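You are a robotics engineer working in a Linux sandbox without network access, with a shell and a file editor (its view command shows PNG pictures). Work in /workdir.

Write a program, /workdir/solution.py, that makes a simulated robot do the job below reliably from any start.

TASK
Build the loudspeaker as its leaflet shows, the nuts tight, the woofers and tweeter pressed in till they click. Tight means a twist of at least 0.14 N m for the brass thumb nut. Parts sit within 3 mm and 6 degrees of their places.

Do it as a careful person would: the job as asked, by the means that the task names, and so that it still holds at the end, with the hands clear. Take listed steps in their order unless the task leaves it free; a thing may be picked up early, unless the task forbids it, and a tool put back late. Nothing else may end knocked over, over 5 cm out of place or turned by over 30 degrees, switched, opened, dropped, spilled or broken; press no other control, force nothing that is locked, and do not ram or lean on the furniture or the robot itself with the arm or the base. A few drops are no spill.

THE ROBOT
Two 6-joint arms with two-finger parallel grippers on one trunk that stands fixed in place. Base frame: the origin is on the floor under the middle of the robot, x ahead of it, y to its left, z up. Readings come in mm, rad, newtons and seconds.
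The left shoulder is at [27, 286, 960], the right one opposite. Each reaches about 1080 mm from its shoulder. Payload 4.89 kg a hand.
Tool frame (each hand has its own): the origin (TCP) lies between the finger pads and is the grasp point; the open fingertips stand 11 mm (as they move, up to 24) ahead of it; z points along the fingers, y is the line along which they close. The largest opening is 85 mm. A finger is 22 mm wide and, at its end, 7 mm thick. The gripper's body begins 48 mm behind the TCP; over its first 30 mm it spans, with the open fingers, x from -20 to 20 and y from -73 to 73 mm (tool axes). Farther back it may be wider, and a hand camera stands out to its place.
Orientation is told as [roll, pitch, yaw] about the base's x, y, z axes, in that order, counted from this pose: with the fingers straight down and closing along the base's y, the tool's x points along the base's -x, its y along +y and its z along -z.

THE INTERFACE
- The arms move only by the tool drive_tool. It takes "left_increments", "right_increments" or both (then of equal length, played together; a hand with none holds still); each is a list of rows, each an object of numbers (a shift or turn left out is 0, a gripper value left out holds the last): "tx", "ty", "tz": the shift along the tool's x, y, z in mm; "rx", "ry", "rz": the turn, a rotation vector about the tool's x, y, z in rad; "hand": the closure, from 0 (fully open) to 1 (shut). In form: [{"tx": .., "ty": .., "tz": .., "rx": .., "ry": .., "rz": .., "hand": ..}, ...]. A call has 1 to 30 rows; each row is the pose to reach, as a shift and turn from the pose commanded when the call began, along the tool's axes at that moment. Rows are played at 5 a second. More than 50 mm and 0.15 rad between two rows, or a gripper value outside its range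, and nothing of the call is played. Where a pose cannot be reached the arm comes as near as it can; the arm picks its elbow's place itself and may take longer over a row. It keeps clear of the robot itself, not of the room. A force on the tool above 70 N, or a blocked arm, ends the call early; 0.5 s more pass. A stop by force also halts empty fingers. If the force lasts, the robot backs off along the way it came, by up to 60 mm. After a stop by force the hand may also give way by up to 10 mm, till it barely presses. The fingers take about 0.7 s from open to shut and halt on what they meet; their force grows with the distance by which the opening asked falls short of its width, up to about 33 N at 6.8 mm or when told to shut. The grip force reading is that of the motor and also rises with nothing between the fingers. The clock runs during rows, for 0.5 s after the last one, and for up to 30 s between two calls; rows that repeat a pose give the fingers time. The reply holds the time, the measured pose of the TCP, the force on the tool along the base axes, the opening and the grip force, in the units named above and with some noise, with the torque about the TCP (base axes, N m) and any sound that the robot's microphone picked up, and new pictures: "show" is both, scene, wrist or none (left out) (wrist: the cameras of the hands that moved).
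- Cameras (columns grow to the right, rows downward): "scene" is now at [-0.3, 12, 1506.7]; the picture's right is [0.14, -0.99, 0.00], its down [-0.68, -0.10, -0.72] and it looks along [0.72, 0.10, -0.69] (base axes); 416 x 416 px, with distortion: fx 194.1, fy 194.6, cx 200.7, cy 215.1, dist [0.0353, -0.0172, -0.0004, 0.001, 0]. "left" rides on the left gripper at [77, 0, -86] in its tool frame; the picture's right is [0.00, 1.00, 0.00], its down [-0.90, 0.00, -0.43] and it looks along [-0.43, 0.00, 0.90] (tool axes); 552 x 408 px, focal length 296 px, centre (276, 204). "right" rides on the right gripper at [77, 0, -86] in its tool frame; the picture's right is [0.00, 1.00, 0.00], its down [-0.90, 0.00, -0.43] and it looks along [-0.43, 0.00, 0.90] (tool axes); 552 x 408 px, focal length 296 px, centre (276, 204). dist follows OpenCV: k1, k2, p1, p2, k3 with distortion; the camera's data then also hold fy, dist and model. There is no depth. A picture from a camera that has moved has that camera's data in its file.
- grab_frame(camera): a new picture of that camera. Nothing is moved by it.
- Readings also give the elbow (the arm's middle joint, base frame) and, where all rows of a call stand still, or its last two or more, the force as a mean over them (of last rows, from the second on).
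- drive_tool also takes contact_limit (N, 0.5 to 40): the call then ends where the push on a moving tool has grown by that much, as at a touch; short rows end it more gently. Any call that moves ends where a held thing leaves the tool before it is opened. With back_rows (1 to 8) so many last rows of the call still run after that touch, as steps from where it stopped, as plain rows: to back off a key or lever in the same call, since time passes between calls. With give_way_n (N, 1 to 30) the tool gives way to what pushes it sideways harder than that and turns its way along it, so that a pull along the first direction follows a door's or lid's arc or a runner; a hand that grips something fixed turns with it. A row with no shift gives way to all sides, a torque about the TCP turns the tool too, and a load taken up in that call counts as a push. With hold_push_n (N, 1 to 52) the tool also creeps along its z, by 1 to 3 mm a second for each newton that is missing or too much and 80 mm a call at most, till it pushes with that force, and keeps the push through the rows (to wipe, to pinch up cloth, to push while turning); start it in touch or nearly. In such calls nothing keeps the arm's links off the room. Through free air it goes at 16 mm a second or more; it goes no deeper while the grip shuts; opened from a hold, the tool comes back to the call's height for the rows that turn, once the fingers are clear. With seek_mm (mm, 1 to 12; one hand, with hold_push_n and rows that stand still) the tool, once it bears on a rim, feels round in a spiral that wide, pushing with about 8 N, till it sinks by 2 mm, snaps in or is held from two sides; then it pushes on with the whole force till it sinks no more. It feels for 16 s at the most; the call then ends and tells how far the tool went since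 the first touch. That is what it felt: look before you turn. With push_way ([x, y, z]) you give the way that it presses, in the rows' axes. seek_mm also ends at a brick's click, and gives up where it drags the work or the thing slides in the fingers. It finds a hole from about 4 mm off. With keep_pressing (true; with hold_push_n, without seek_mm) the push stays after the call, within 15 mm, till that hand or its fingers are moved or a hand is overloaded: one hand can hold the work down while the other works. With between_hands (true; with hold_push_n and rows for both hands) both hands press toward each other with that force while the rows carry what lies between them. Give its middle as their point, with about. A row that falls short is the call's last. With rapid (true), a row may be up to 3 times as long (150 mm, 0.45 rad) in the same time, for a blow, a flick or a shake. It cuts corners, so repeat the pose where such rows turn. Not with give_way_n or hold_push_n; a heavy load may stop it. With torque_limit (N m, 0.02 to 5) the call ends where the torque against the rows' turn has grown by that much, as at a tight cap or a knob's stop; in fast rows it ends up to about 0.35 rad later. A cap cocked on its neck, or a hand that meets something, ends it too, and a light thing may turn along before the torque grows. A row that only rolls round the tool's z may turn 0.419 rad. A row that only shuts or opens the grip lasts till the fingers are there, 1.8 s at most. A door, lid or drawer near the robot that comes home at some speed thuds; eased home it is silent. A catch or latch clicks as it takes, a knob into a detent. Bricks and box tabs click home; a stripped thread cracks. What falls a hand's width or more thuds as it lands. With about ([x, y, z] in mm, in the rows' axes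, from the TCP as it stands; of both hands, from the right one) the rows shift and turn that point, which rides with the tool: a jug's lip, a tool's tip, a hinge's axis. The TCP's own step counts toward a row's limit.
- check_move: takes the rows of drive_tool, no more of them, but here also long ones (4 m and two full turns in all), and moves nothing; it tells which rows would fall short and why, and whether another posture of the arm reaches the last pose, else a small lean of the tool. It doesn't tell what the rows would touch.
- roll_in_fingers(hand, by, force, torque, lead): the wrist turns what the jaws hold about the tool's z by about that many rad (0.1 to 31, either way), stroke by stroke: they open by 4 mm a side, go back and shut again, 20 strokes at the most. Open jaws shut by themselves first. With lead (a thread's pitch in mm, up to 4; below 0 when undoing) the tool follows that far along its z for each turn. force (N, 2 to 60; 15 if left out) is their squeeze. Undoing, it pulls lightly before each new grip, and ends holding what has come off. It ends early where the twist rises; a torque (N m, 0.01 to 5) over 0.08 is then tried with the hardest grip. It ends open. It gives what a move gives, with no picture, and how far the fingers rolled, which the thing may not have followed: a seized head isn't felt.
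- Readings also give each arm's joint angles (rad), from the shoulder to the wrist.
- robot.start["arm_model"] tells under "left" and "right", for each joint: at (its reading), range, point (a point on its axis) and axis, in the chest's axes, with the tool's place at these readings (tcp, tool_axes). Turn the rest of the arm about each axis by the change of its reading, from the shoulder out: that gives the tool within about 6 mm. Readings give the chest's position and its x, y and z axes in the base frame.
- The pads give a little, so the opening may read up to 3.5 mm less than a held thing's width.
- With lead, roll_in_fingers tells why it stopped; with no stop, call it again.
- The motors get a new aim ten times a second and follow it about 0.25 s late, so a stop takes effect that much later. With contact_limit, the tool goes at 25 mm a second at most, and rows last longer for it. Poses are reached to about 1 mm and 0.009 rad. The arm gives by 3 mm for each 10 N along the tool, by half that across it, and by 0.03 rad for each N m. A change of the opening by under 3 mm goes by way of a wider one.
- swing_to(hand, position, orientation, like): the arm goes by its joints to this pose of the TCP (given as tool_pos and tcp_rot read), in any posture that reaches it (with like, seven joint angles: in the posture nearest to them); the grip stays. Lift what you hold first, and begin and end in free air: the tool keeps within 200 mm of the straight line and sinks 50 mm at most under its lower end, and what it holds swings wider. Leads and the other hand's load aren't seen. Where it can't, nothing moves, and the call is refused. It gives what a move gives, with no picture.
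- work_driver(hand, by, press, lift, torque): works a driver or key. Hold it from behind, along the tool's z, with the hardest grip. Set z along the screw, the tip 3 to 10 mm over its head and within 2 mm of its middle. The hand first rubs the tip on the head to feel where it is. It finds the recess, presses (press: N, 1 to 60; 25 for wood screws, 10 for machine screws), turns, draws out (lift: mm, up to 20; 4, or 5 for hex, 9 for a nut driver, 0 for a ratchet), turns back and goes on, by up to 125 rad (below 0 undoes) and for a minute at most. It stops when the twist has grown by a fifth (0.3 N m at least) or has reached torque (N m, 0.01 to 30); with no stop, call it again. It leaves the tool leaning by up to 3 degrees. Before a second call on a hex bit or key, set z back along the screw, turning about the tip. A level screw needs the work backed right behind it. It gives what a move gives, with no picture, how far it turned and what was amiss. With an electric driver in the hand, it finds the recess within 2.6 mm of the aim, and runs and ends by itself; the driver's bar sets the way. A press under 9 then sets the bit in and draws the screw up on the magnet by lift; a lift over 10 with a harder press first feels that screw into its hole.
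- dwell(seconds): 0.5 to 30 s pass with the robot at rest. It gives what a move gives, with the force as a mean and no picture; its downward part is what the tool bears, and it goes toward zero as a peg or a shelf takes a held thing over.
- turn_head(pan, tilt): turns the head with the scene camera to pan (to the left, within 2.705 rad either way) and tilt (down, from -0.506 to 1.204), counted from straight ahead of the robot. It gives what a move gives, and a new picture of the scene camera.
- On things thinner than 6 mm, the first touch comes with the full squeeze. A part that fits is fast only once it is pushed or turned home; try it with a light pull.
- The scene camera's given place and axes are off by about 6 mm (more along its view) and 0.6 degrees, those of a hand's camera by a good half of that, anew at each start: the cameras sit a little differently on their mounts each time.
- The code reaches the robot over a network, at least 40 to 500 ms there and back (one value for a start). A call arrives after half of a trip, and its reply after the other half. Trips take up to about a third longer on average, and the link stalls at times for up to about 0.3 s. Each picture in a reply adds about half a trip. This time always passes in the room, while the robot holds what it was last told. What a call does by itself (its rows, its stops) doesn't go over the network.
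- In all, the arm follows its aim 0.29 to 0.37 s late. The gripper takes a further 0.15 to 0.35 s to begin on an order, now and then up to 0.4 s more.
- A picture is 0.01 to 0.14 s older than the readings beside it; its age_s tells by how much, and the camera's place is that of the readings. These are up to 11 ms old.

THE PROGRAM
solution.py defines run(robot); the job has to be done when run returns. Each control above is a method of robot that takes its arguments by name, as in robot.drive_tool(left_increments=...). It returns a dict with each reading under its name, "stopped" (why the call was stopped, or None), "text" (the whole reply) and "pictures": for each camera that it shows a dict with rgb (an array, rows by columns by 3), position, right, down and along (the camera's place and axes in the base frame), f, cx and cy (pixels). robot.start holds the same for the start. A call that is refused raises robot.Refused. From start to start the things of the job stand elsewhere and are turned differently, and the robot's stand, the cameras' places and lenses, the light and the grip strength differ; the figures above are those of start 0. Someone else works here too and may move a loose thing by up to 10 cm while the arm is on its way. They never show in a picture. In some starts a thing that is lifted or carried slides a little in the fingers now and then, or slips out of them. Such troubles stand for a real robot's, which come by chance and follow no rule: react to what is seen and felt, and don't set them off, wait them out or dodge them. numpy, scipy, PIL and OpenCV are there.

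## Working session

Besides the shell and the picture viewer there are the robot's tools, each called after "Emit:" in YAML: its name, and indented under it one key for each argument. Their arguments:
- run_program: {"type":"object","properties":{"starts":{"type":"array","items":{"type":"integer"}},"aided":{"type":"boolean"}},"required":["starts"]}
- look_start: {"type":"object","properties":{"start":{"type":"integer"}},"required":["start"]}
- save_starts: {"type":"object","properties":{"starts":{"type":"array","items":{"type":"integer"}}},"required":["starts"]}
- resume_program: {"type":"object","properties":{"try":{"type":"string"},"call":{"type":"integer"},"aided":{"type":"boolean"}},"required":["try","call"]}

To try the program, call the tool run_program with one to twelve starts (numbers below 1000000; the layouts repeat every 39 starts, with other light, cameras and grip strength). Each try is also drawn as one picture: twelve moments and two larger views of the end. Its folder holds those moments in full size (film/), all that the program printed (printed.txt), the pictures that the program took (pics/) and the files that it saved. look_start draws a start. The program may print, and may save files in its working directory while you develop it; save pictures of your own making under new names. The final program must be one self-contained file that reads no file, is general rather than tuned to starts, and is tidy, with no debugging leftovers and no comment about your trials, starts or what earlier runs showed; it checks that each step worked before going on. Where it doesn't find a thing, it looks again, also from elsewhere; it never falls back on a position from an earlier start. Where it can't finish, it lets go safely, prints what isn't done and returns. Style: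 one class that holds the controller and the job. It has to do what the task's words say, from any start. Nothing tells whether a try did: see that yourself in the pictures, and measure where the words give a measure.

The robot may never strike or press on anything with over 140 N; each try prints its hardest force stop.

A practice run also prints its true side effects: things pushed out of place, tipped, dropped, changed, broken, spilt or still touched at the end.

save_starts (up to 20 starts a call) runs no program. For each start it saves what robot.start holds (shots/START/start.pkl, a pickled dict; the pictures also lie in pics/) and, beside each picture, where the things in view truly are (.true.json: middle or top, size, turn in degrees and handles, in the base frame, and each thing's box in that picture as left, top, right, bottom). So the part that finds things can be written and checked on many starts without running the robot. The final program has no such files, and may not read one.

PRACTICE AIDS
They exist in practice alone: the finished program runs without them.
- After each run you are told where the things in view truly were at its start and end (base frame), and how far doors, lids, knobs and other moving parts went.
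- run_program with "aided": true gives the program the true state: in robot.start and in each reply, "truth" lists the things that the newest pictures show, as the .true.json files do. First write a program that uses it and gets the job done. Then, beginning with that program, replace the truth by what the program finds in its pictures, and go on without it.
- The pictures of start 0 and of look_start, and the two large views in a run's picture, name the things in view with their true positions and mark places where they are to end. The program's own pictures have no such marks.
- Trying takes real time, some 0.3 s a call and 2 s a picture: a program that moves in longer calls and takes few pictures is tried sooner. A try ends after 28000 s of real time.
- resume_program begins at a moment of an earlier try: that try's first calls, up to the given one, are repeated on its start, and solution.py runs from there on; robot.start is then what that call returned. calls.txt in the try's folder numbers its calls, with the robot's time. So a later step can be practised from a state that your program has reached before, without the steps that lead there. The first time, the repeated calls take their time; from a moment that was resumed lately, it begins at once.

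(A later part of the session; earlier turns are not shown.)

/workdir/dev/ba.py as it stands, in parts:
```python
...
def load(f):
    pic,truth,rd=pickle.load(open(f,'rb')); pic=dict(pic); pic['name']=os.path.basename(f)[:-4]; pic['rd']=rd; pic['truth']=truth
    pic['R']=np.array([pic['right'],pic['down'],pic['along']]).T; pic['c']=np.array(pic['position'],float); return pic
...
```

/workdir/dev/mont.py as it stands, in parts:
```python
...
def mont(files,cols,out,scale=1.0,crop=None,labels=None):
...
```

```bash
cd /workdir; cat dev/base.py; cat dev/e9.py; cat dev/t4.py; cat dev/mont.py; ls runs; cat solution.py | head -80
```

```text
import math, pickle, time
import numpy as np, cv2
from scipy.spatial.transform import Rotation as Rot
R0=np.diag([-1.,1.,-1.])
UP=np.array([0,0,1.])
def rpy(r=0,p=0,y=0): return Rot.from_euler('xyz',[r,p,y]).as_matrix()@R0
def rotv(v): return Rot.from_rotvec(v).as_matrix()
def unit(v): v=np.asarray(v,float); return v/np.linalg.norm(v)
def wrap(a,per=2*math.pi): return (a+per/2)%per-per/2
def orient(yaw,tilt=(0,0,0)): return rotv(tilt)@rpy(0,0,yaw)
def split(R):
    a=-R[:,2]; c=np.cross(UP,a); n=np.linalg.norm(c)
    tilt=c/n*math.atan2(n,a[2]) if n>1e-9 else np.zeros(3)
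    Y=rotv(-tilt)@R@R0
    return math.atan2(Y[1,0],Y[0,0]),tilt
CAM=np.array([77,0,-86.]); ALONG=unit([-.43,0,.903])
class B:
    def __init__(s,robot):
        s.robot=robot; s.last=robot.start; s.n=0
    def pose(s,h):
        return np.array(s.last[h+'_tool_pos'],float), rpy(*s.last[h+'_tcp_rot'])
    def take(s,r):
        s.last={**s.last,**r}; return r
    def arm(s,h,p,R):
        sg=1 if h=='left' else -1
        w=p-242*R[:,2]-np.array([60,420*sg,960.]); r=math.hypot(w[0],w[1])
        az=math.atan2(w[1],w[0])+sg*math.asin(min(1,134/r))
        n=np.array([-math.sin(az),math.cos(az),0]); u=unit(np.cross(R[:,2],n))
        w4=w-100*u+sg*134*n
        roll=math.atan2(-R[:,0]@np.cross(u,R[:,2]),-R[:,0]@u)
        return 817-np.linalg.norm(w4),roll,az
    def go(s,h,p=None,R=None,hand=None,step=45,ang=0.14,hold=0,fix=True,**kw):
        p0,Ra=s.pose(h)
        p=p0 if p is None else np.array(p,float); R=Ra if R is None else R
        y0,t0=split(Ra); y1,t1=split(R)
        _,r0,a0=s.arm(h,p0,Ra); m,r1,a1=s.arm(h,p,R)
        if m<2 or abs(r1)>3.0: print('UNREACH',m,r1)
        want=(r1-r0)+(a1-a0); y1=y0+want+wrap(y1-y0-want)
        n=max(1,int(math.ceil(max(np.linalg.norm(p-p0)/step,math.hypot(y1-y0,np.linalg.norm(t1-t0))*1.05/ang))))
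        poses=[(p0+(p-p0)*k/n,orient(y0+(y1-y0)*k/n,t0+(t1-t0)*k/n)) for k in range(1,n+1)]
        poses+= [poses[-1]]*hold
        while poses:
            ch,poses=poses[:20],poses[20:]
            pc,Rc=s.pose(h); rows=[]
            for q,Q in ch:
                t=Rc.T@(q-pc); w=Rot.from_matrix(Rc.T@Q).as_rotvec()
                row=dict(zip(('tx','ty','tz','rx','ry','rz'),map(float,[*t,*w])))
                if hand is not None: row['hand']=float(hand)
                rows.append(row)
            r=s.take(s.robot.drive_tool(**{h+'_increments':rows},**kw))
            if r['stopped']:
                print('STOP',r['stopped']); return r
        if fix and np.linalg.norm(s.pose(h)[0]-p)>0.5: return s.go(h,p,R,hold=1,fix=False)
        return r
    def snap(s,h,name):
        r=s.robot.grab_frame(camera=h); pic=r['pictures'][h]
        pickle.dump((pic,r.get('truth'),{k:v for k,v in s.last.items() if k not in('pictures','truth')}),open(name+'.pkl','wb'))
        cv2.imwrite(name+'.png',pic['rgb'][...,::-1]); return pic
    def look(s,h,target,dist,R,name):
        c=np.array(target,float)-R@ALONG*dist; p=c-R@CAM
        m,r,_=s.arm(h,p,R)
        if m<3 or abs(r)>3.0 or p[2]<770: print(name,'skip',m,r,p); return
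        s.go(h,p,R)
        print(name,p.round(1),(s.pose(h)[0]-p).round(1),round(m),round(r,2),s.last[h+'_joint angles'],s.last['t'])
        return s.snap(h,name)
def view(yaw,lean): # camera leans by lean from straight down
    return rpy(0,0.444-lean,yaw)
def press(b,h,w,ztop,R):
    robot=b.robot; P=b.pose(h)[0][:2]
    b.go(h,hand=H(w+24),hold=3,fix=False); st(b,h,'open')
    b.go(h,[*P,ztop+tip(w)+6],R,step=10,fix=False); b.go(h,hand=H(w),hold=4,fix=False); st(b,h,'above')
    for f in (0,10,0,14,0):
        b.go(h,[*P,ztop+tip(w)-4],R,step=1,contact_limit=1.5,fix=False); st(b,h,'touch')
        if f:
            r=b.take(robot.drive_tool(right_increments=[{}]*10,hold_push_n=f)); st(b,h,f'push {f} {r["right_mean force"]}')
        r=b.take(robot.drive_tool(right_increments=[{'tz':-0.55*f-4}]*2)); st(b,h,'off')
    b.go(h,hand=H(w+24),hold=3,fix=False)
    b.go(h,[*P,ztop+tip(w+12)-8],R,step=5);  b.go(h,hand=1,hold=6,fix=False); st(b,h,'regrip')
    for i in range(4):
        r=b.take(robot.drive_tool(right_increments=[{'tz':-1}]*4)); st(b,h,f'  pull {r["right_mean force"]}')
    r=b.take(robot.drive_tool(right_increments=[{'tz':3}]*2))
def run(robot):
    b=B(robot); D=math.radians
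    C=np.array([723.5,41.8]); cy=D(-43); ex,ey=axes(cy)
    h='right'; R=rpy(0,0,near_yaw(cy))
    r=b.take(robot.drive_tool(right_increments=[{'tz':2*i} for i in(1,2,3,4,4)])); st(b,h,'in')
    press(b,h,44,834,R)
    b.go(h,hand=H(66),hold=4,fix=False); b.go(h,[*b.pose(h)[0][:2],930],step=20)
    nm='tweeter'; P=C
    pick(b,h,[630,-188],775-8,0,42,58,nm,nm)
    b.go(h,[*P,910],R); b.go(h,[*P,870],R,step=15); t=tr(b,h,nm,P,nm+'_over')
    b.go(h,[*P,849],R,step=2,contact_limit=6,fix=False); st(b,h,'in')
    press(b,h,30,833,R)
    b.go(h,hand=H(52),hold=4,fix=False); b.go(h,[*P,930],R,step=20); tr(b,h,nm,P,nm+'_done')
from lib0 import *
import pickle,copy
np.set_printoptions(precision=2,suppress=True,linewidth=200)
I=(np.zeros(3),np.eye(3))
def fing(tip=10.7,t2=7.9,base=-26.7,i=42.5,m=44.1,o=49.2,xp=11,xm=-10.6):
  return SimpleNamespace(name='f',spacing=1.,solids=[b for s in(-1,1) for b in(block((xp,xp),(s*m,s*o),(base,t2)),block((xm,xp),(s*i,s*i),(base,tip)))])
def meanpic(pics):
    p=copy.copy(pics[0]); p.smooth=np.mean([q.smooth for q in pics],0); p.clear=np.ones_like(p.clear); p.tool=I; return p
def run(s,sub,usef=True,FK=None):
    P=get(s); mounts={h:np.zeros(6) for h in HANDS}; pics=[mkpic(p,mounts) for p in P]; sights=[]; sd={}
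    for h in HANDS:
        mp=meanpic([q for q in pics if q.hand==h][:6]); f=SimpleNamespace(kind=FK or fing(),pose=I)
        r=fit(f,[mp],[5,5,5,1e-4,1e-4,1e-4]); mounts[h][:3]=-r.pose[0]@CAMERA_AXES; sd[h]=(mounts[h][:3].copy(),r.match)
        if usef: sights.append((f,np.array([.1,.05,.2,1e-4,1e-4,1e-4]),views_of(f,[mp],())))
    pics=[p for p in pics if sub=='all' or (p.tag=='survey')==(sub=='survey')]
    T=[t for t in truth_things(P) if t.tilt==0]
    for t in T:
        if t.kind.name in('cabinet','baffle'): t.pose[0][2]=740 if t.kind.name=='cabinet' else 760; t.slack=np.array([9,9,.01,1e-4,1e-4,.1])
        else: t.pose[0][2]=740 if t.pose[0][2]<744 else 748; t.slack=np.array([9,9,.01,1e-4,1e-4,.1])
    for re in([6,6,5,5,4,4],[3,3,2,2,2,2]):
        calibrate(sights+[(t,t.slack,views_of(t,pics,[o for o in T if o is not t])) for t in T if t.kind.name in USE],mounts,re)
    return mounts,T,sd,pics
USE=('cabinet','baffle','crossover','nut','brace','woofer','tweeter')
if __name__=='__main__':
  out={}
  for s in S:
    ref,T,sd,pics=run(s,'all')
    for t in T:
        r=fit(t,pics,[2,2,.01,1e-4,1e-4,.02],[o for o in T if o is not t]); t.pose=r.pose; t.m=r.match
    out[s]=(ref,[(t.kind.name,t.pose) for t in T])
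    print(s,*[ref[h]*[1,1,1,1e3,1e3,1e3] for h in HANDS],'seed',*[sd[h][0]-ref[h][:3] for h in HANDS],np.array([sd[h][1] for h in HANDS]))
    d=np.array([(t.pose[0]-t.c)[:2] for t in T]); print('    xy err mean',d.mean(0),'sd',d.std(0),' m:',' '.join(f"{t.kind.name[:3]}{t.m:.2f}" for t in T))
    for sub,uf in (('survey',True),('all',False)):
        m=run(s,sub,uf)[0]; print('  ',sub.ljust(7),*[(m[h]-ref[h])*[1,1,1,1e3,1e3,1e3] for h in HANDS])
  pickle.dump(out,open('/workdir/dev/cal.pk','wb'))
import sys,cv2,numpy as np
def mont(files,cols,out,scale=1.0,crop=None,labels=None):
    ims=[]
    for i,f in enumerate(files):
        im=cv2.imread(f) if isinstance(f,str) else f
        if crop: im=im[crop[1]:crop[3],crop[0]:crop[2]]
        im=cv2.resize(im,None,fx=scale,fy=scale,interpolation=cv2.INTER_CUBIC)
        if labels: cv2.putText(im,str(labels[i]),(3,14),0,0.5,(0,255,255),1)
        ims.append(im)
    h=max(i.shape[0] for i in ims); w=max(i.shape[1] for i in ims)
    rows=(len(ims)+cols-1)//cols
    M=np.zeros((rows*h,cols*w,3),np.uint8)
    for k,i in enumerate(ims):
        M[(k//cols)*h:(k//cols)*h+i.shape[0],(k%cols)*w:(k%cols)*w+i.shape[1]]=i
    cv2.imwrite(out,M)
002_start1
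004_start1
005_start36
006_start36
007_start36
008_start21
009_start21
010_start21
011_start21
012_start21
013_start21
014_start39
014_start40
014_start42
014_start43
014_start45
014_start49
014_start55
014_start65
014_start69
014_start72
014_start73
014_start77
"""Builds the loudspeaker of the leaflet: crossover, pads, braces, baffle, thumb nuts, drivers.

Lengths are in mm, angles in rad, forces in N. A pose is a pair (position, rotation matrix).
"""
import itertools
import math
from types import SimpleNamespace

import cv2
import numpy as np
from scipy.spatial.transform import Rotation

HANDS = ("left", "right")
UP = np.array([0.0, 0.0, 1.0])
FINGERS_DOWN = np.diag([-1.0, 1.0, -1.0])
CAMERA_AT = np.array([77.0, 0.0, -86.0])
CAMERA_LEAN = 0.444
ARM_SPAN = 817.0
ROLL_RANGE = 2.95


# ---------------------------------------------------------------- geometry

def norm(v):
    return float(np.linalg.norm(v))


def unit(v):
    return np.asarray(v, float) / max(norm(v), 1e-12)


def wrap(angle, period=2 * math.pi):
    return (angle + period / 2) % period - period / 2


def turn(vector):
    """Rotation matrix of a rotation vector."""
    return cv2.Rodrigues(np.asarray(vector, float))[0]


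def turn_vector(rot):
    return Rotation.from_matrix(rot).as_rotvec()


def spin(yaw):
    c, s = math.cos(yaw), math.sin(yaw)
    return np.array([[c, -s, 0.0], [s, c, 0.0], [0.0, 0.0, 1.0]])


def flat_pose(x, y, z, yaw=0.0):
    return np.array([x, y, z], float), spin(yaw)


def compose(a, b):
    return a[0] + a[1] @ b[0], a[1] @ b[1]


def inverse(a):
    return -a[1].T @ a[0], a[1].T


def shifted(pose, by):
    return pose[0] + by, pose[1]


def to_world(pose, points):
    return np.asarray(points, float) @ pose[1].T + pose[0]


def to_local(pose, points):
    return (np.asarray(points, float) - pose[0]) @ pose[1]


def tilt_of(rot):
    """Angle between a frame's z and the vertical."""
    return math.acos(min(1.0, max(-1.0, rot[2, 2])))


def yaw_and_tilt(rot):
    """Splits a rotation into a yaw, followed by a tilt given as a level rotation vector."""
```

View /workdir/start0/pics/000_scene.png

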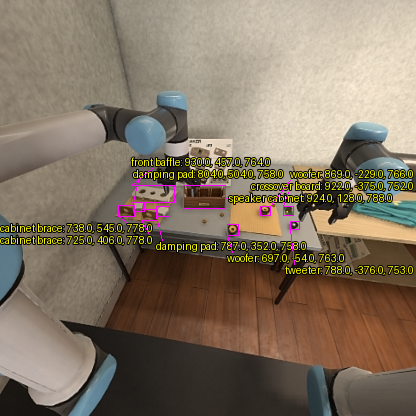

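View /workdir/v/a.png

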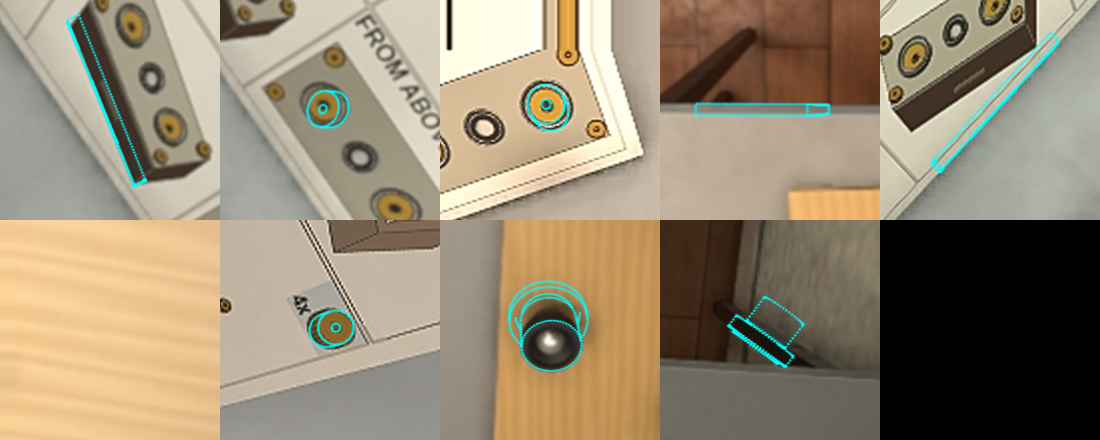

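```bash
cd /workdir; cat dev/tab.py; python dev/tab.py | cut -c1-330
```

```text
import json,sys,glob
for s in range(39):
    T={}
    for c in ['scene','left','right']:
        try: d=json.load(open(f'shots/{s}/pics/000_{c}.true.json'))
        except: continue
        for t in d['things']:
            T[(t['name'],tuple(t['centre']))]=t
    print('==',s, end=' ')
    for k in sorted(T):
        t=T[k]
        n=''.join(w[:3] for w in t['name'].split())
        print(f"{n}({t['centre'][0]:.0f},{t['centre'][1]:.0f},{t['centre'][2]:.0f} y{t['yaw']:.0f}"+(f" T{t['tilt']}" if t['tilt'] else '')+")",end=' ')
    print()
== 0 brathunut(752,102,746 y170) brathunut(819,9,746 y-73) brathunut(942,-290,754 y45) brathunut(1071,-162,746 y26) cabbra(725,406,778 y-5) cabbra(738,545,778 y-5) croboa(922,-375,752 y92) dampad(787,352,758 y-106) dampad(804,504,758 y106) frobaf(930,457,764 y-95) specab(924,128,788 y-82) twe(788,-376,753 y-111) woo(697,-54,763 
== 1 brathunut(635,-239,746 y-138) brathunut(641,30,746 y63) brathunut(755,-8,746 y63) brathunut(890,-84,751 y170 T90) cabbra(682,305,778 y-1) cabbra(684,445,778 y-1) croboa(952,-176,760 y74) dampad(752,275,758 y127) dampad(762,434,758 y-91) frobaf(883,373,764 y-91) specab(868,73,788 y-91) speparboa(828,-234,744 y-93) twe(862,-3
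== 2 brathunut(817,-239,754 y-78) brathunut(863,-207,754 y-25) brathunut(869,-100,754 y88) brathunut(914,-261,754 y92) cabbra(631,472,778 y1) cabbra(633,332,778 y1) croboa(698,81,752 y-159) dampad(654,177,750 y15) dampad(692,493,758 y-48) frobaf(832,406,764 y-89) specab(864,70,788 y95) spepanboa(762,404,750 y-89) speparboa(776,-
== 3 brathunut(559,318,746 y-173) brathunut(721,295,754 y75) brathunut(779,159,754 y70) brathunut(951,504,746 y-169) cabbra(262,718,778 y40) cabbra(352,611,778 y40) croboa(795,387,760 y-54) dampad(234,811,754 y-49 T9) dampad(443,643,758 y-18) frobaf(461,792,764 y-50) specab(654,544,788 y-88) spepanboa(407,748,750 y-50) twe(893,7
== 4 brathunut(653,-205,749 y-103 T44) brathunut(847,-130,754 y-58) brathunut(925,-399,746 y-88) cabbra(689,458,778 y6) cabbra(703,318,778 y6) croboa(939,-165,760 y-54) dampad(744,462,758 y-78) dampad(992,432,755 y-2 T11) frobaf(895,408,764 y-84) specab(866,67,788 y-88) spepanboa(826,401,750 y-84) speparboa(816,-222,744 y-88) tw
== 5 brathunut(660,-231,754 y31) brathunut(855,-323,754 y14) cabbra(690,421,778 y5) cabbra(703,282,778 y5) croboa(737,-501,752 y95) dampad(711,37,750 y61) dampad(750,377,758 y56) frobaf(895,370,764 y-85) specab(874,27,788 y-99) speparboa(806,-286,744 y-89) twe(823,-414,761 y-69) woo(691,-76,758 y22) woo(778,-286,766 y-163) 
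== 6 brathunut(712,-213,754 y-68) brathunut(737,-123,746 y113) brathunut(869,-287,754 y-133) brathunut(965,-373,754 y-48) cabbra(692,220,778 y-2) cabbra(695,360,778 y-2) croboa(966,47,752 y-165) dampad(687,125,754 y26 T7) dampad(763,293,758 y-153) frobaf(893,285,764 y-92) specab(786,-10,788 y-172) spepanboa(823,287,750 y-92) twe
== 7 brathunut(656,-294,754 y-148) brathunut(660,51,746 y111) brathunut(716,-174,754 y-111) brathunut(717,-49,750 y172 T50) cabbra(626,507,778 y2) cabbra(632,367,778 y2) croboa(681,-357,756 y-101 T11) dampad(659,150,750 y-125) dampad(669,606,754 y-11 T8) frobaf(829,445,764 y-88) specab(780,126,788 y-94) speparboa(783,-189,744 y-
== 8 brathunut(675,-181,754 y-145) brathunut(736,-158,754 y13) brathunut(803,-307,754 y25) brathunut(818,-76,751 y-3 T90) cabbra(647,325,778 y0) cabbra(647,465,778 y0) croboa(803,-174,760 y69) dampad(703,261,758 y97) dampad(705,475,758 y77) frobaf(847,395,764 y-90) specab(808,86,788 y-91) spepanboa(777,395,750 y-90) speparboa(76
== 9 brathunut(596,-346,746 y-166) brathunut(676,-130,750 y93 T45) brathunut(728,20,746 y-113) brathunut(733,-29,746 y-32) cabbra(647,419,778 y2) cabbra(650,279,778 y2) croboa(837,-349,760 y-83) dampad(662,-25,750 y-26) dampad(709,337,758 y-176) frobaf(848,354,764 y-88) specab(846,24,788 y82) speparboa(766,-273,744 y-90) twe(674
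== 10 brathunut(709,-69,746 y-137) brathunut(722,60,746 y-85) brathunut(746,-133,746 y122) brathunut(799,-395,754 y31) cabbra(751,243,778 y-1) cabbra(754,383,778 y-1) croboa(894,-333,760 y-116) dampad(820,271,758 y-109) dampad(833,456,756 y-47 T10) frobaf(953,309,764 y-91) specab(898,11,788 y30) spepanboa(883,311,750 y-91) spepa
== 11 brathunut(697,-449,746 y72) brathunut(763,-165,754 y-180) brathunut(872,-303,754 y-130) brathunut(1024,-75,746 y102) cabbra(745,388,778 y3) cabbra(752,248,778 y3) croboa(988,-230,760 y76) dampad(802,332,758 y-171) dampad(803,453,758 y-131) frobaf(949,329,764 y-87) specab(904,93,788 y-173) spepanboa(879,325,750 y-87) twe(93
== 12 brathunut(670,-269,754 y-48) brathunut(701,-181,750 y-147 T50) brathunut(833,-350,754 y-82) brathunut(841,-533,746 y17) cabbra(693,230,778 y-3) cabbra(700,370,778 y-3) croboa(691,-47,752 y124) dampad(771,213,758 y-115) dampad(788,388,758 y57) frobaf(896,291,764 y-93) specab(898,-26,788 y102) speparboa(816,-323,744 y-90) tw
== 13 brathunut(658,-213,754 y-152) brathunut(684,-305,754 y122) brathunut(865,-276,754 y-48) cabbra(632,295,778 y0) cabbra(633,435,778 y0) croboa(652,46,752 y126) dampad(685,218,756 y-176 T11) dampad(708,525,755 y151 T7) frobaf(833,364,764 y-90) specab(807,78,788 y81) spepanboa(763,365,750 y-90) speparboa(766,-223,744 y-90) twe
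== 14 brathunut(655,-275,754 y142) brathunut(701,-320,754 y85) brathunut(783,-227,754 y-94) brathunut(921,-416,754 y52) cabbra(695,221,778 y-2) cabbra(701,361,778 y-2) croboa(866,-241,760 y-48) dampad(706,32,750 y-43) dampad(757,279,758 y78) frobaf(898,283,764 y-92) specab(828,-36,788 y-87) spepanboa(828,286,750 y-92) speparboa(
== 15 brathunut(799,-323,754 y174) brathunut(829,-151,754 y116) brathunut(878,-265,754 y168) brathunut(958,-109,754 y166) cabbra(673,420,778 y0) cabbra(674,280,778 y0) croboa(943,-190,760 y7) dampad(690,148,750 y-79) dampad(764,497,756 y134 T9) frobaf(873,351,764 y-90) specab(834,12,788 y-11) spepanboa(803,351,750 y-90) speparbo
== 16 brathunut(619,-313,754 y-24) brathunut(703,-134,746 y-131) brathunut(706,66,746 y-81) brathunut(809,-360,754 y24) cabbra(649,218,778 y-3) cabbra(656,358,778 y-3) dampad(672,-27,750 y98) dampad(704,330,758 y-169) frobaf(852,278,764 y-93) specab(801,-27,788 y-91) spepanboa(782,281,750 y-93) speparboa(766,-323,744 y-90) twe(6
== 17 brathunut(651,-169,754 y-46) brathunut(667,164,746 y24) brathunut(677,-223,754 y41) brathunut(832,-307,754 y97) cabbra(658,500,778 y1) cabbra(661,360,778 y1) croboa(928,-203,760 y-113) dampad(717,366,758 y15) dampad(750,557,758 y-28) frobaf(860,434,764 y-89) specab(827,122,788 y-82) spepanboa(790,432,750 y-89) speparboa(79
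== 18 brathunut(692,-371,751 y179 T90) brathunut(729,-271,754 y-9) brathunut(843,-257,754 y43) brathunut(918,-407,746 y-31) cabbra(680,471,778 y3) cabbra(686,331,778 y3) croboa(934,-207,760 y-24) dampad(721,111,750 y-143) dampad(763,436,758 y125) frobaf(882,410,764 y-87) specab(879,69,788 y-96) spepanboa(813,407,750 y-87) spepar
== 19 brathunut(664,25,746 y-59) brathunut(729,-227,754 y134) brathunut(855,-124,754 y159) brathunut(867,-181,754 y112) cabbra(660,465,778 y2) cabbra(666,325,778 y2) croboa(901,-314,760 y-142) dampad(699,168,750 y-149) dampad(762,382,758 y20) frobaf(863,404,764 y-88) specab(838,83,788 y-92) spepanboa(793,401,750 y-88) speparboa(
== 20 brathunut(611,13,746 y55) brathunut(663,-269,754 y-70) brathunut(816,-416,750 y120 T52) cabbra(632,394,778 y2) cabbra(636,254,778 y2) croboa(679,-46,752 y-15) dampad(626,107,750 y174) dampad(711,354,758 y-112) frobaf(834,330,764 y-88) specab(843,18,788 y70) spepanboa(764,328,750 y-88) speparboa(766,-273,744 y-90) twe(838,-
== 21 brathunut(679,-507,746 y99) brathunut(745,-213,754 y-104) brathunut(793,-191,754 y-163) brathunut(908,-222,754 y141) cabbra(620,410,778 y2) cabbra(626,271,778 y2) croboa(816,-290,760 y46) dampad(644,505,754 y-179 T8) dampad(680,283,758 y116) frobaf(822,349,764 y-88) specab(723,41,788 y-41) spepanboa(753,346,750 y-88) spepa
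== 22 brathunut(895,-330,754 y-21) brathunut(960,-293,754 y48) brathunut(1029,-215,750 y57 T46) cabbra(753,403,778 y1) cabbra(757,263,778 y1) croboa(902,-204,760 y101) dampad(819,449,758 y-34) dampad(835,275,758 y-89) frobaf(955,338,764 y-89) specab(847,29,788 y-107) speparboa(866,-273,744 y-90) twe(758,-270,761 y130) woo(784,-3
== 23 brathunut(688,0,746 y-12) brathunut(711,-204,754 y171) brathunut(752,-18,746 y20) brathunut(758,-276,754 y-58) cabbra(625,245,778 y-6) cabbra(640,384,778 y-6) croboa(830,-389,760 y23) dampad(658,71,750 y-136) dampad(673,267,758 y-2) frobaf(832,294,764 y-96) specab(847,-26,788 y89) spepanboa(762,301,750 y-96) speparboa(766,
== 24 brathunut(754,121,746 y-10) brathunut(883,-218,754 y-50) brathunut(914,-157,754 y-51) brathunut(1031,-5,746 y-107) cabbra(741,371,778 y-2) cabbra(746,511,778 y-2) croboa(775,21,752 y-4) dampad(737,235,750 y-31) dampad(807,415,758 y-80) frobaf(943,433,764 y-92) specab(936,126,788 y-85) spepanboa(873,436,750 y-92) twe(714,-1
== 25 brathunut(661,-245,754 y-75) brathunut(712,-212,754 y-169) brathunut(812,-236,754 y44) brathunut(847,-60,746 y122) cabbra(638,329,778 y-3) cabbra(646,468,778 y-3) croboa(872,-165,760 y16) dampad(717,507,758 y144) dampad(945,347,755 y-72 T8) frobaf(842,387,764 y-93) specab(756,95,788 y40) spepanboa(772,391,750 y-93) speparb
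== 26 brathunut(587,-245,746 y-56) brathunut(807,-72,754 y-67) brathunut(852,-163,754 y178) brathunut(880,-244,754 y-13) cabbra(631,492,778 y2) cabbra(636,352,778 y2) croboa(926,-176,759 y-171 T16) dampad(643,126,750 y122) dampad(655,261,755 y-11 T8) frobaf(833,428,764 y-88) specab(821,119,788 y-99) spepanboa(763,426,750 y-88) s
== 27 brathunut(662,72,746 y96) brathunut(784,-449,746 y131) brathunut(853,-380,754 y12) brathunut(921,-208,754 y1) cabbra(650,279,778 y-2) cabbra(654,419,778 y-2) croboa(726,-273,760 y-176) dampad(666,-71,750 y-154) dampad(735,318,758 y-117) frobaf(852,343,764 y-92) specab(799,7,788 y-87) spepanboa(782,345,750 y-92) speparboa(7
== 28 brathunut(673,-231,754 y92) brathunut(701,-48,746 y14) brathunut(950,-170,754 y78) brathunut(982,-143,754 y81) cabbra(682,408,778 y7) cabbra(701,270,778 y7) croboa(965,-9,752 y-2) dampad(765,451,758 y45) dampad(772,261,758 y40) frobaf(890,365,764 y-83) specab(792,82,788 y-5) spepanboa(820,356,750 y-83) speparboa(820,-243,7
== 29 brathunut(617,-96,746 y-120) brathunut(622,-445,754 y-161) brathunut(633,51,746 y38) brathunut(725,-335,754 y-174) cabbra(632,351,778 y4) cabbra(643,212,778 y4) croboa(819,-508,752 y-47) dampad(709,307,758 y-166) dampad(729,177,758 y54) frobaf(837,297,764 y-86) specab(802,-22,788 y-3) spepanboa(767,291,750 y-86) speparboa(
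== 30 brathunut(626,-317,751 y-174 T90) brathunut(634,29,746 y82) brathunut(689,-224,754 y116) brathunut(777,-149,754 y-53) cabbra(636,347,778 y0) cabbra(636,487,778 y0) croboa(606,-133,758 y176 T15) dampad(694,608,750 y-92) dampad(895,227,750 y117) frobaf(836,417,764 y-90) specab(712,149,788 y175) spepanboa(766,417,750 y-90) sp
== 31 brathunut(610,-9,746 y-126) brathunut(637,181,746 y88) brathunut(840,-280,754 y137) brathunut(943,-171,746 y-113) cabbra(622,455,778 y1) cabbra(626,315,778 y1) croboa(667,-187,760 y-16) dampad(703,493,758 y119) dampad(722,308,758 y0) frobaf(824,391,764 y-89) specab(789,80,788 y95) spepanboa(754,389,750 y-89) speparboa(754,
== 32 brathunut(587,-259,746 y-75) brathunut(686,125,746 y25) brathunut(706,-219,754 y-144) brathunut(775,-139,754 y-128) cabbra(610,247,778 y-1) cabbra(613,387,778 y-1) croboa(936,-283,758 y-111 T8) dampad(676,458,756 y-93 T14) dampad(678,304,758 y-126) frobaf(812,311,764 y-91) specab(796,22,788 y-90) spepanboa(742,313,750 y-91
== 33 brathunut(599,-310,754 y-67) brathunut(704,-300,754 y161) brathunut(767,-285,754 y4) brathunut(860,-259,754 y-145) cabbra(624,312,778 y-7) cabbra(642,451,778 y-7) croboa(661,65,752 y89) dampad(669,145,750 y147) dampad(680,533,755 y172 T9) frobaf(831,356,764 y-97) specab(789,67,788 y-88) speparboa(754,-216,744 y-91) twe(896
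== 34 brathunut(631,-18,746 y-6) brathunut(730,-443,746 y-82) brathunut(994,-158,746 y-178) cabbra(691,318,778 y-5) cabbra(704,457,778 y-5) croboa(701,-12,752 y-19) dampad(684,147,750 y-60) dampad(780,284,758 y149) frobaf(897,370,764 y-95) specab(846,72,788 y-90) speparboa(829,-226,744 y-88) twe(839,-326,761 y95) woo(637,-160,76
== 35 brathunut(610,-26,746 y22) brathunut(663,-332,754 y93) brathunut(680,-206,754 y107) brathunut(698,55,746 y147) cabbra(615,248,778 y-1) cabbra(618,388,778 y-1) croboa(619,-264,760 y100) dampad(670,156,755 y-162 T8) dampad(702,402,758 y157) frobaf(816,313,764 y-91) specab(813,26,788 y-89) spepanboa(746,315,750 y-91) speparbo
== 36 brathunut(634,46,746 y-143) brathunut(690,-4,746 y38) brathunut(742,-330,754 y153) brathunut(798,-292,754 y153) cabbra(615,393,778 y4) cabbra(625,253,778 y4) croboa(913,9,752 y7) dampad(676,160,754 y-162 T8) dampad(686,488,755 y-39 T7) frobaf(820,338,764 y-86) specab(784,10,788 y-89) spepanboa(750,333,750 y-86) speparboa(7
== 37 brathunut(649,-9,746 y-44) brathunut(670,-71,746 y106) brathunut(802,-411,754 y-168) brathunut(901,-6,746 y-28) cabbra(627,269,778 y-5) cabbra(641,408,778 y-5) croboa(741,-204,760 y-5) dampad(679,223,758 y98) dampad(725,339,758 y-127) frobaf(833,320,764 y-95) specab(796,22,788 y-90) spepanboa(763,326,750 y-95) speparboa(74
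== 38 brathunut(601,-87,748 y-25 T16) brathunut(604,-163,750 y-93 T52) brathunut(741,-396,746 y91) cabbra(640,393,778 y-5) cabbra(651,533,778 y-5) croboa(822,-187,760 y-94) dampad(658,155,750 y168) dampad(714,360,758 y83) frobaf(845,446,764 y-95) specab(808,113,788 y-91) speparboa(767,-186,744 y-89) twe(799,-284,761 y86) woo(667
```

```bash
cd /workdir; cat dev/collect.py | tail -80; ls runs/014_start39 runs/014_start39/pics | head -50; ls shots/0 shots/0/pics
```

```text
import pickle
class C:
    def __init__(s,robot):
        s.robot=robot; s.state=dict(robot.start); s.pics=[]; s.truth={}
    def tool(s,h):
        return np.array(s.state[h+'_tool_pos'],float), Rotation.from_euler('xyz',s.state[h+'_tcp_rot']).as_matrix()@FINGERS_DOWN
    def move(s,h,goal):
        poses=route(h,s.tool(h),goal,45); poses+=[poses[-1]]
        while poses:
            ch,poses=poses[:24],poses[24:]; inv=inverse(s.tool(h)); rows=[]
            for q in ch:
                t,R=compose(inv,q); rows.append(dict(zip(('tx','ty','tz','rx','ry','rz'),map(float,[*t,*turn_vector(R)]))))
            s.state.update(s.robot.drive_tool(**{h+'_increments':rows}))
    def snap(s,h,tag):
        r=s.robot.grab_frame(camera=h); pic=dict(r['pictures'][h]); pic['tag']=tag; pic['hand']=h; pic['truth']=r['truth']
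        pic['rd']={k:v for k,v in s.state.items() if k not in('pictures','truth','text')}; s.pics.append(pic)
        for t in r['truth']:
            L=s.truth.setdefault(t['name'],[])
            if not any(norm(np.array(t['centre'])-u['centre'])<8 for u in L): L.append(t)
    def look(s,h,target,dist,heading,lean,tag):
        opts=[(abs(dh)+2*abs(l-lean)+(d-dist)/150,viewing_pose(target,d,heading+dh,l)) for dh in np.arange(-1.5,1.51,.15) for l in np.arange(0.,1.01,.1) for d in (dist,dist+40,dist+80)]
        opts=[o for o in opts if reachable(h,o[1],10) and o[1][0][2]>868]
        if not opts: return
        goal=min(opts,key=lambda o:o[0])[1]
        o=HANDS[h=='left']
        if norm(s.tool(o)[0]-PARK[o][0])>20: s.move(o,PARK[o])
        s.move(h,goal); s.snap(h,tag)
PARK={'left':(np.array([400,470,1100.]),FINGERS_DOWN),'right':(np.array([400,-470,1100.]),FINGERS_DOWN)}
def best(p): return min(HANDS,key=lambda h:norm((p-shoulder(h))[:2]))
def out(h,p): d=p-shoulder(h); return math.atan2(d[1],d[0])
def run(robot):
    c=C(robot); pan=robot.start['head pan, tilt'][0]; W=spin(pan)
    for u,v in [(680,-140),(680,-420),(900,-420),(900,-140),(680,140),(680,420),(900,420),(900,140)]:
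        p=W@[u,v,740.]; h=best(W@[800,v,740.]) if abs(pan)>0.3 else HANDS[v<0]
        if u<800: c.look(h,p,390,pan,0.3,'survey')
        else: c.look(h,p,380,out(h,p)+(2.6 if v>0 else -2.6),0.1,'survey')
    c.pics[0]['pan']=pan
    todo=[]
    for n in('front baffle','speaker cabinet'):
        for t in c.truth.get(n,[])[:1]:
            p=np.array(t['centre'],float)
            for h in HANDS[:1] if n=='front baffle' else HANDS:
                for dh,l in((0,.45),(1.7,.25),(-1.7,.25)): todo.append((h,n,p,260,dh,l))
    for n in('crossover board','damping pad','woofer','tweeter','brass thumb nut'):
        for k,t in enumerate(c.truth.get(n,[])):
            if k>0 and t['tilt']==0 and n!='damping pad' and t['centre'][0]<950: continue
            p=np.array(t['centre'],float)
            for dh,l in((0,.45),(1.6,.45)): todo.append((best(p),n,p,230,dh,l))
    for h,n,p,d,dh,l in sorted(todo,key=lambda t:t[0]): c.look(h,p,d,out(h,p)+dh,l,(n,tuple(p)))
    pickle.dump(c.pics,open('data.pkl','wb'))
runs/014_start39:
calls.txt
data.pkl
film
film.png
pics
printed.txt
solution.py

runs/014_start39/pics:
000_left.json
000_left.png
000_right.json
000_right.png
000_scene.json
000_scene.png
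003_right.json
003_right.png
006_right.json
006_right.png
009_right.json
009_right.png
011_right.json
011_right.png
015_left.json
015_left.png
017_left.json
017_left.png
021_left.json
021_left.png
023_left.json
023_left.png
026_left.json
026_left.png
028_left.json
028_left.png
032_left.json
032_left.png
034_left.json
034_left.png
037_left.json
037_left.png
041_left.json
041_left.png
044_left.json
044_left.png
046_left.json
046_left.png
049_left.json
049_left.png
shots/0:
pics
start.pkl

shots/0/pics:
000_left.json
000_left.png
000_left.true.json
000_right.json
000_right.png
000_right.true.json
000_scene.json
000_scene.png
000_scene.true.json
```

```bash
cd /workdir; ls runs/014_start39/film runs/013_start21/film; cat runs/013_start21/calls.txt | head -20; python - <<'E'
import sys; sys.path.insert(0,'dev')
from mont import mont
import pickle
P=pickle.load(open('runs/014_start39/data.pkl','rb'))
mont([p['rgb'][...,::-1].copy() for p in P[:8]],4,'v/b.png',0.8)
print(P[0]['rd'].keys())
E
```

```text
runs/013_start21/film:
00_523s.png
01_523s.png
02_551s.png
03_551s.png
04_581s.png
05_581s.png
06_613s.png
07_613s.png
08_646s.png
09_646s.png
10_659s.png
11_659s.png

runs/014_start39/film:
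00_0s.png
01_13s.png
02_25s.png
03_31s.png
04_48s.png
05_63s.png
06_79s.png
07_95s.png
08_113s.png
09_120s.png
10_135s.png
11_144s.png
1 2.2 s drive_tool
2 3.7 s drive_tool
3 4.8 s drive_tool
4 7.0 s drive_tool
5 8.4 s drive_tool
6 9.8 s drive_tool
7 10.1 s grab_frame
8 11.8 s drive_tool
9 13.1 s drive_tool
10 16.1 s drive_tool
11 17.9 s drive_tool
12 19.5 s drive_tool
13 19.8 s grab_frame
14 23.6 s drive_tool
15 24.9 s drive_tool
16 27.3 s drive_tool
17 28.7 s drive_tool
18 32.5 s drive_tool
19 32.8 s grab_frame
20 34.9 s drive_tool
dict_keys(['stopped', 't', 'left_tool_pos', 'left_tcp_rot', 'left_force', 'left_ft_torque', 'left_grip_width', 'left_grasp_force', 'left_joint angles', 'left_elbow', 'right_tool_pos', 'right_tcp_rot', 'right_force', 'right_ft_torque', 'right_grip_width', 'right_grasp_force', 'right_joint angles', 'right_elbow', 'chest position', 'chest axes', 'head pan, tilt', 'arm_model', "left joints allow a turn about the tool's z of", "right joints allow a turn about the tool's z of"])
```

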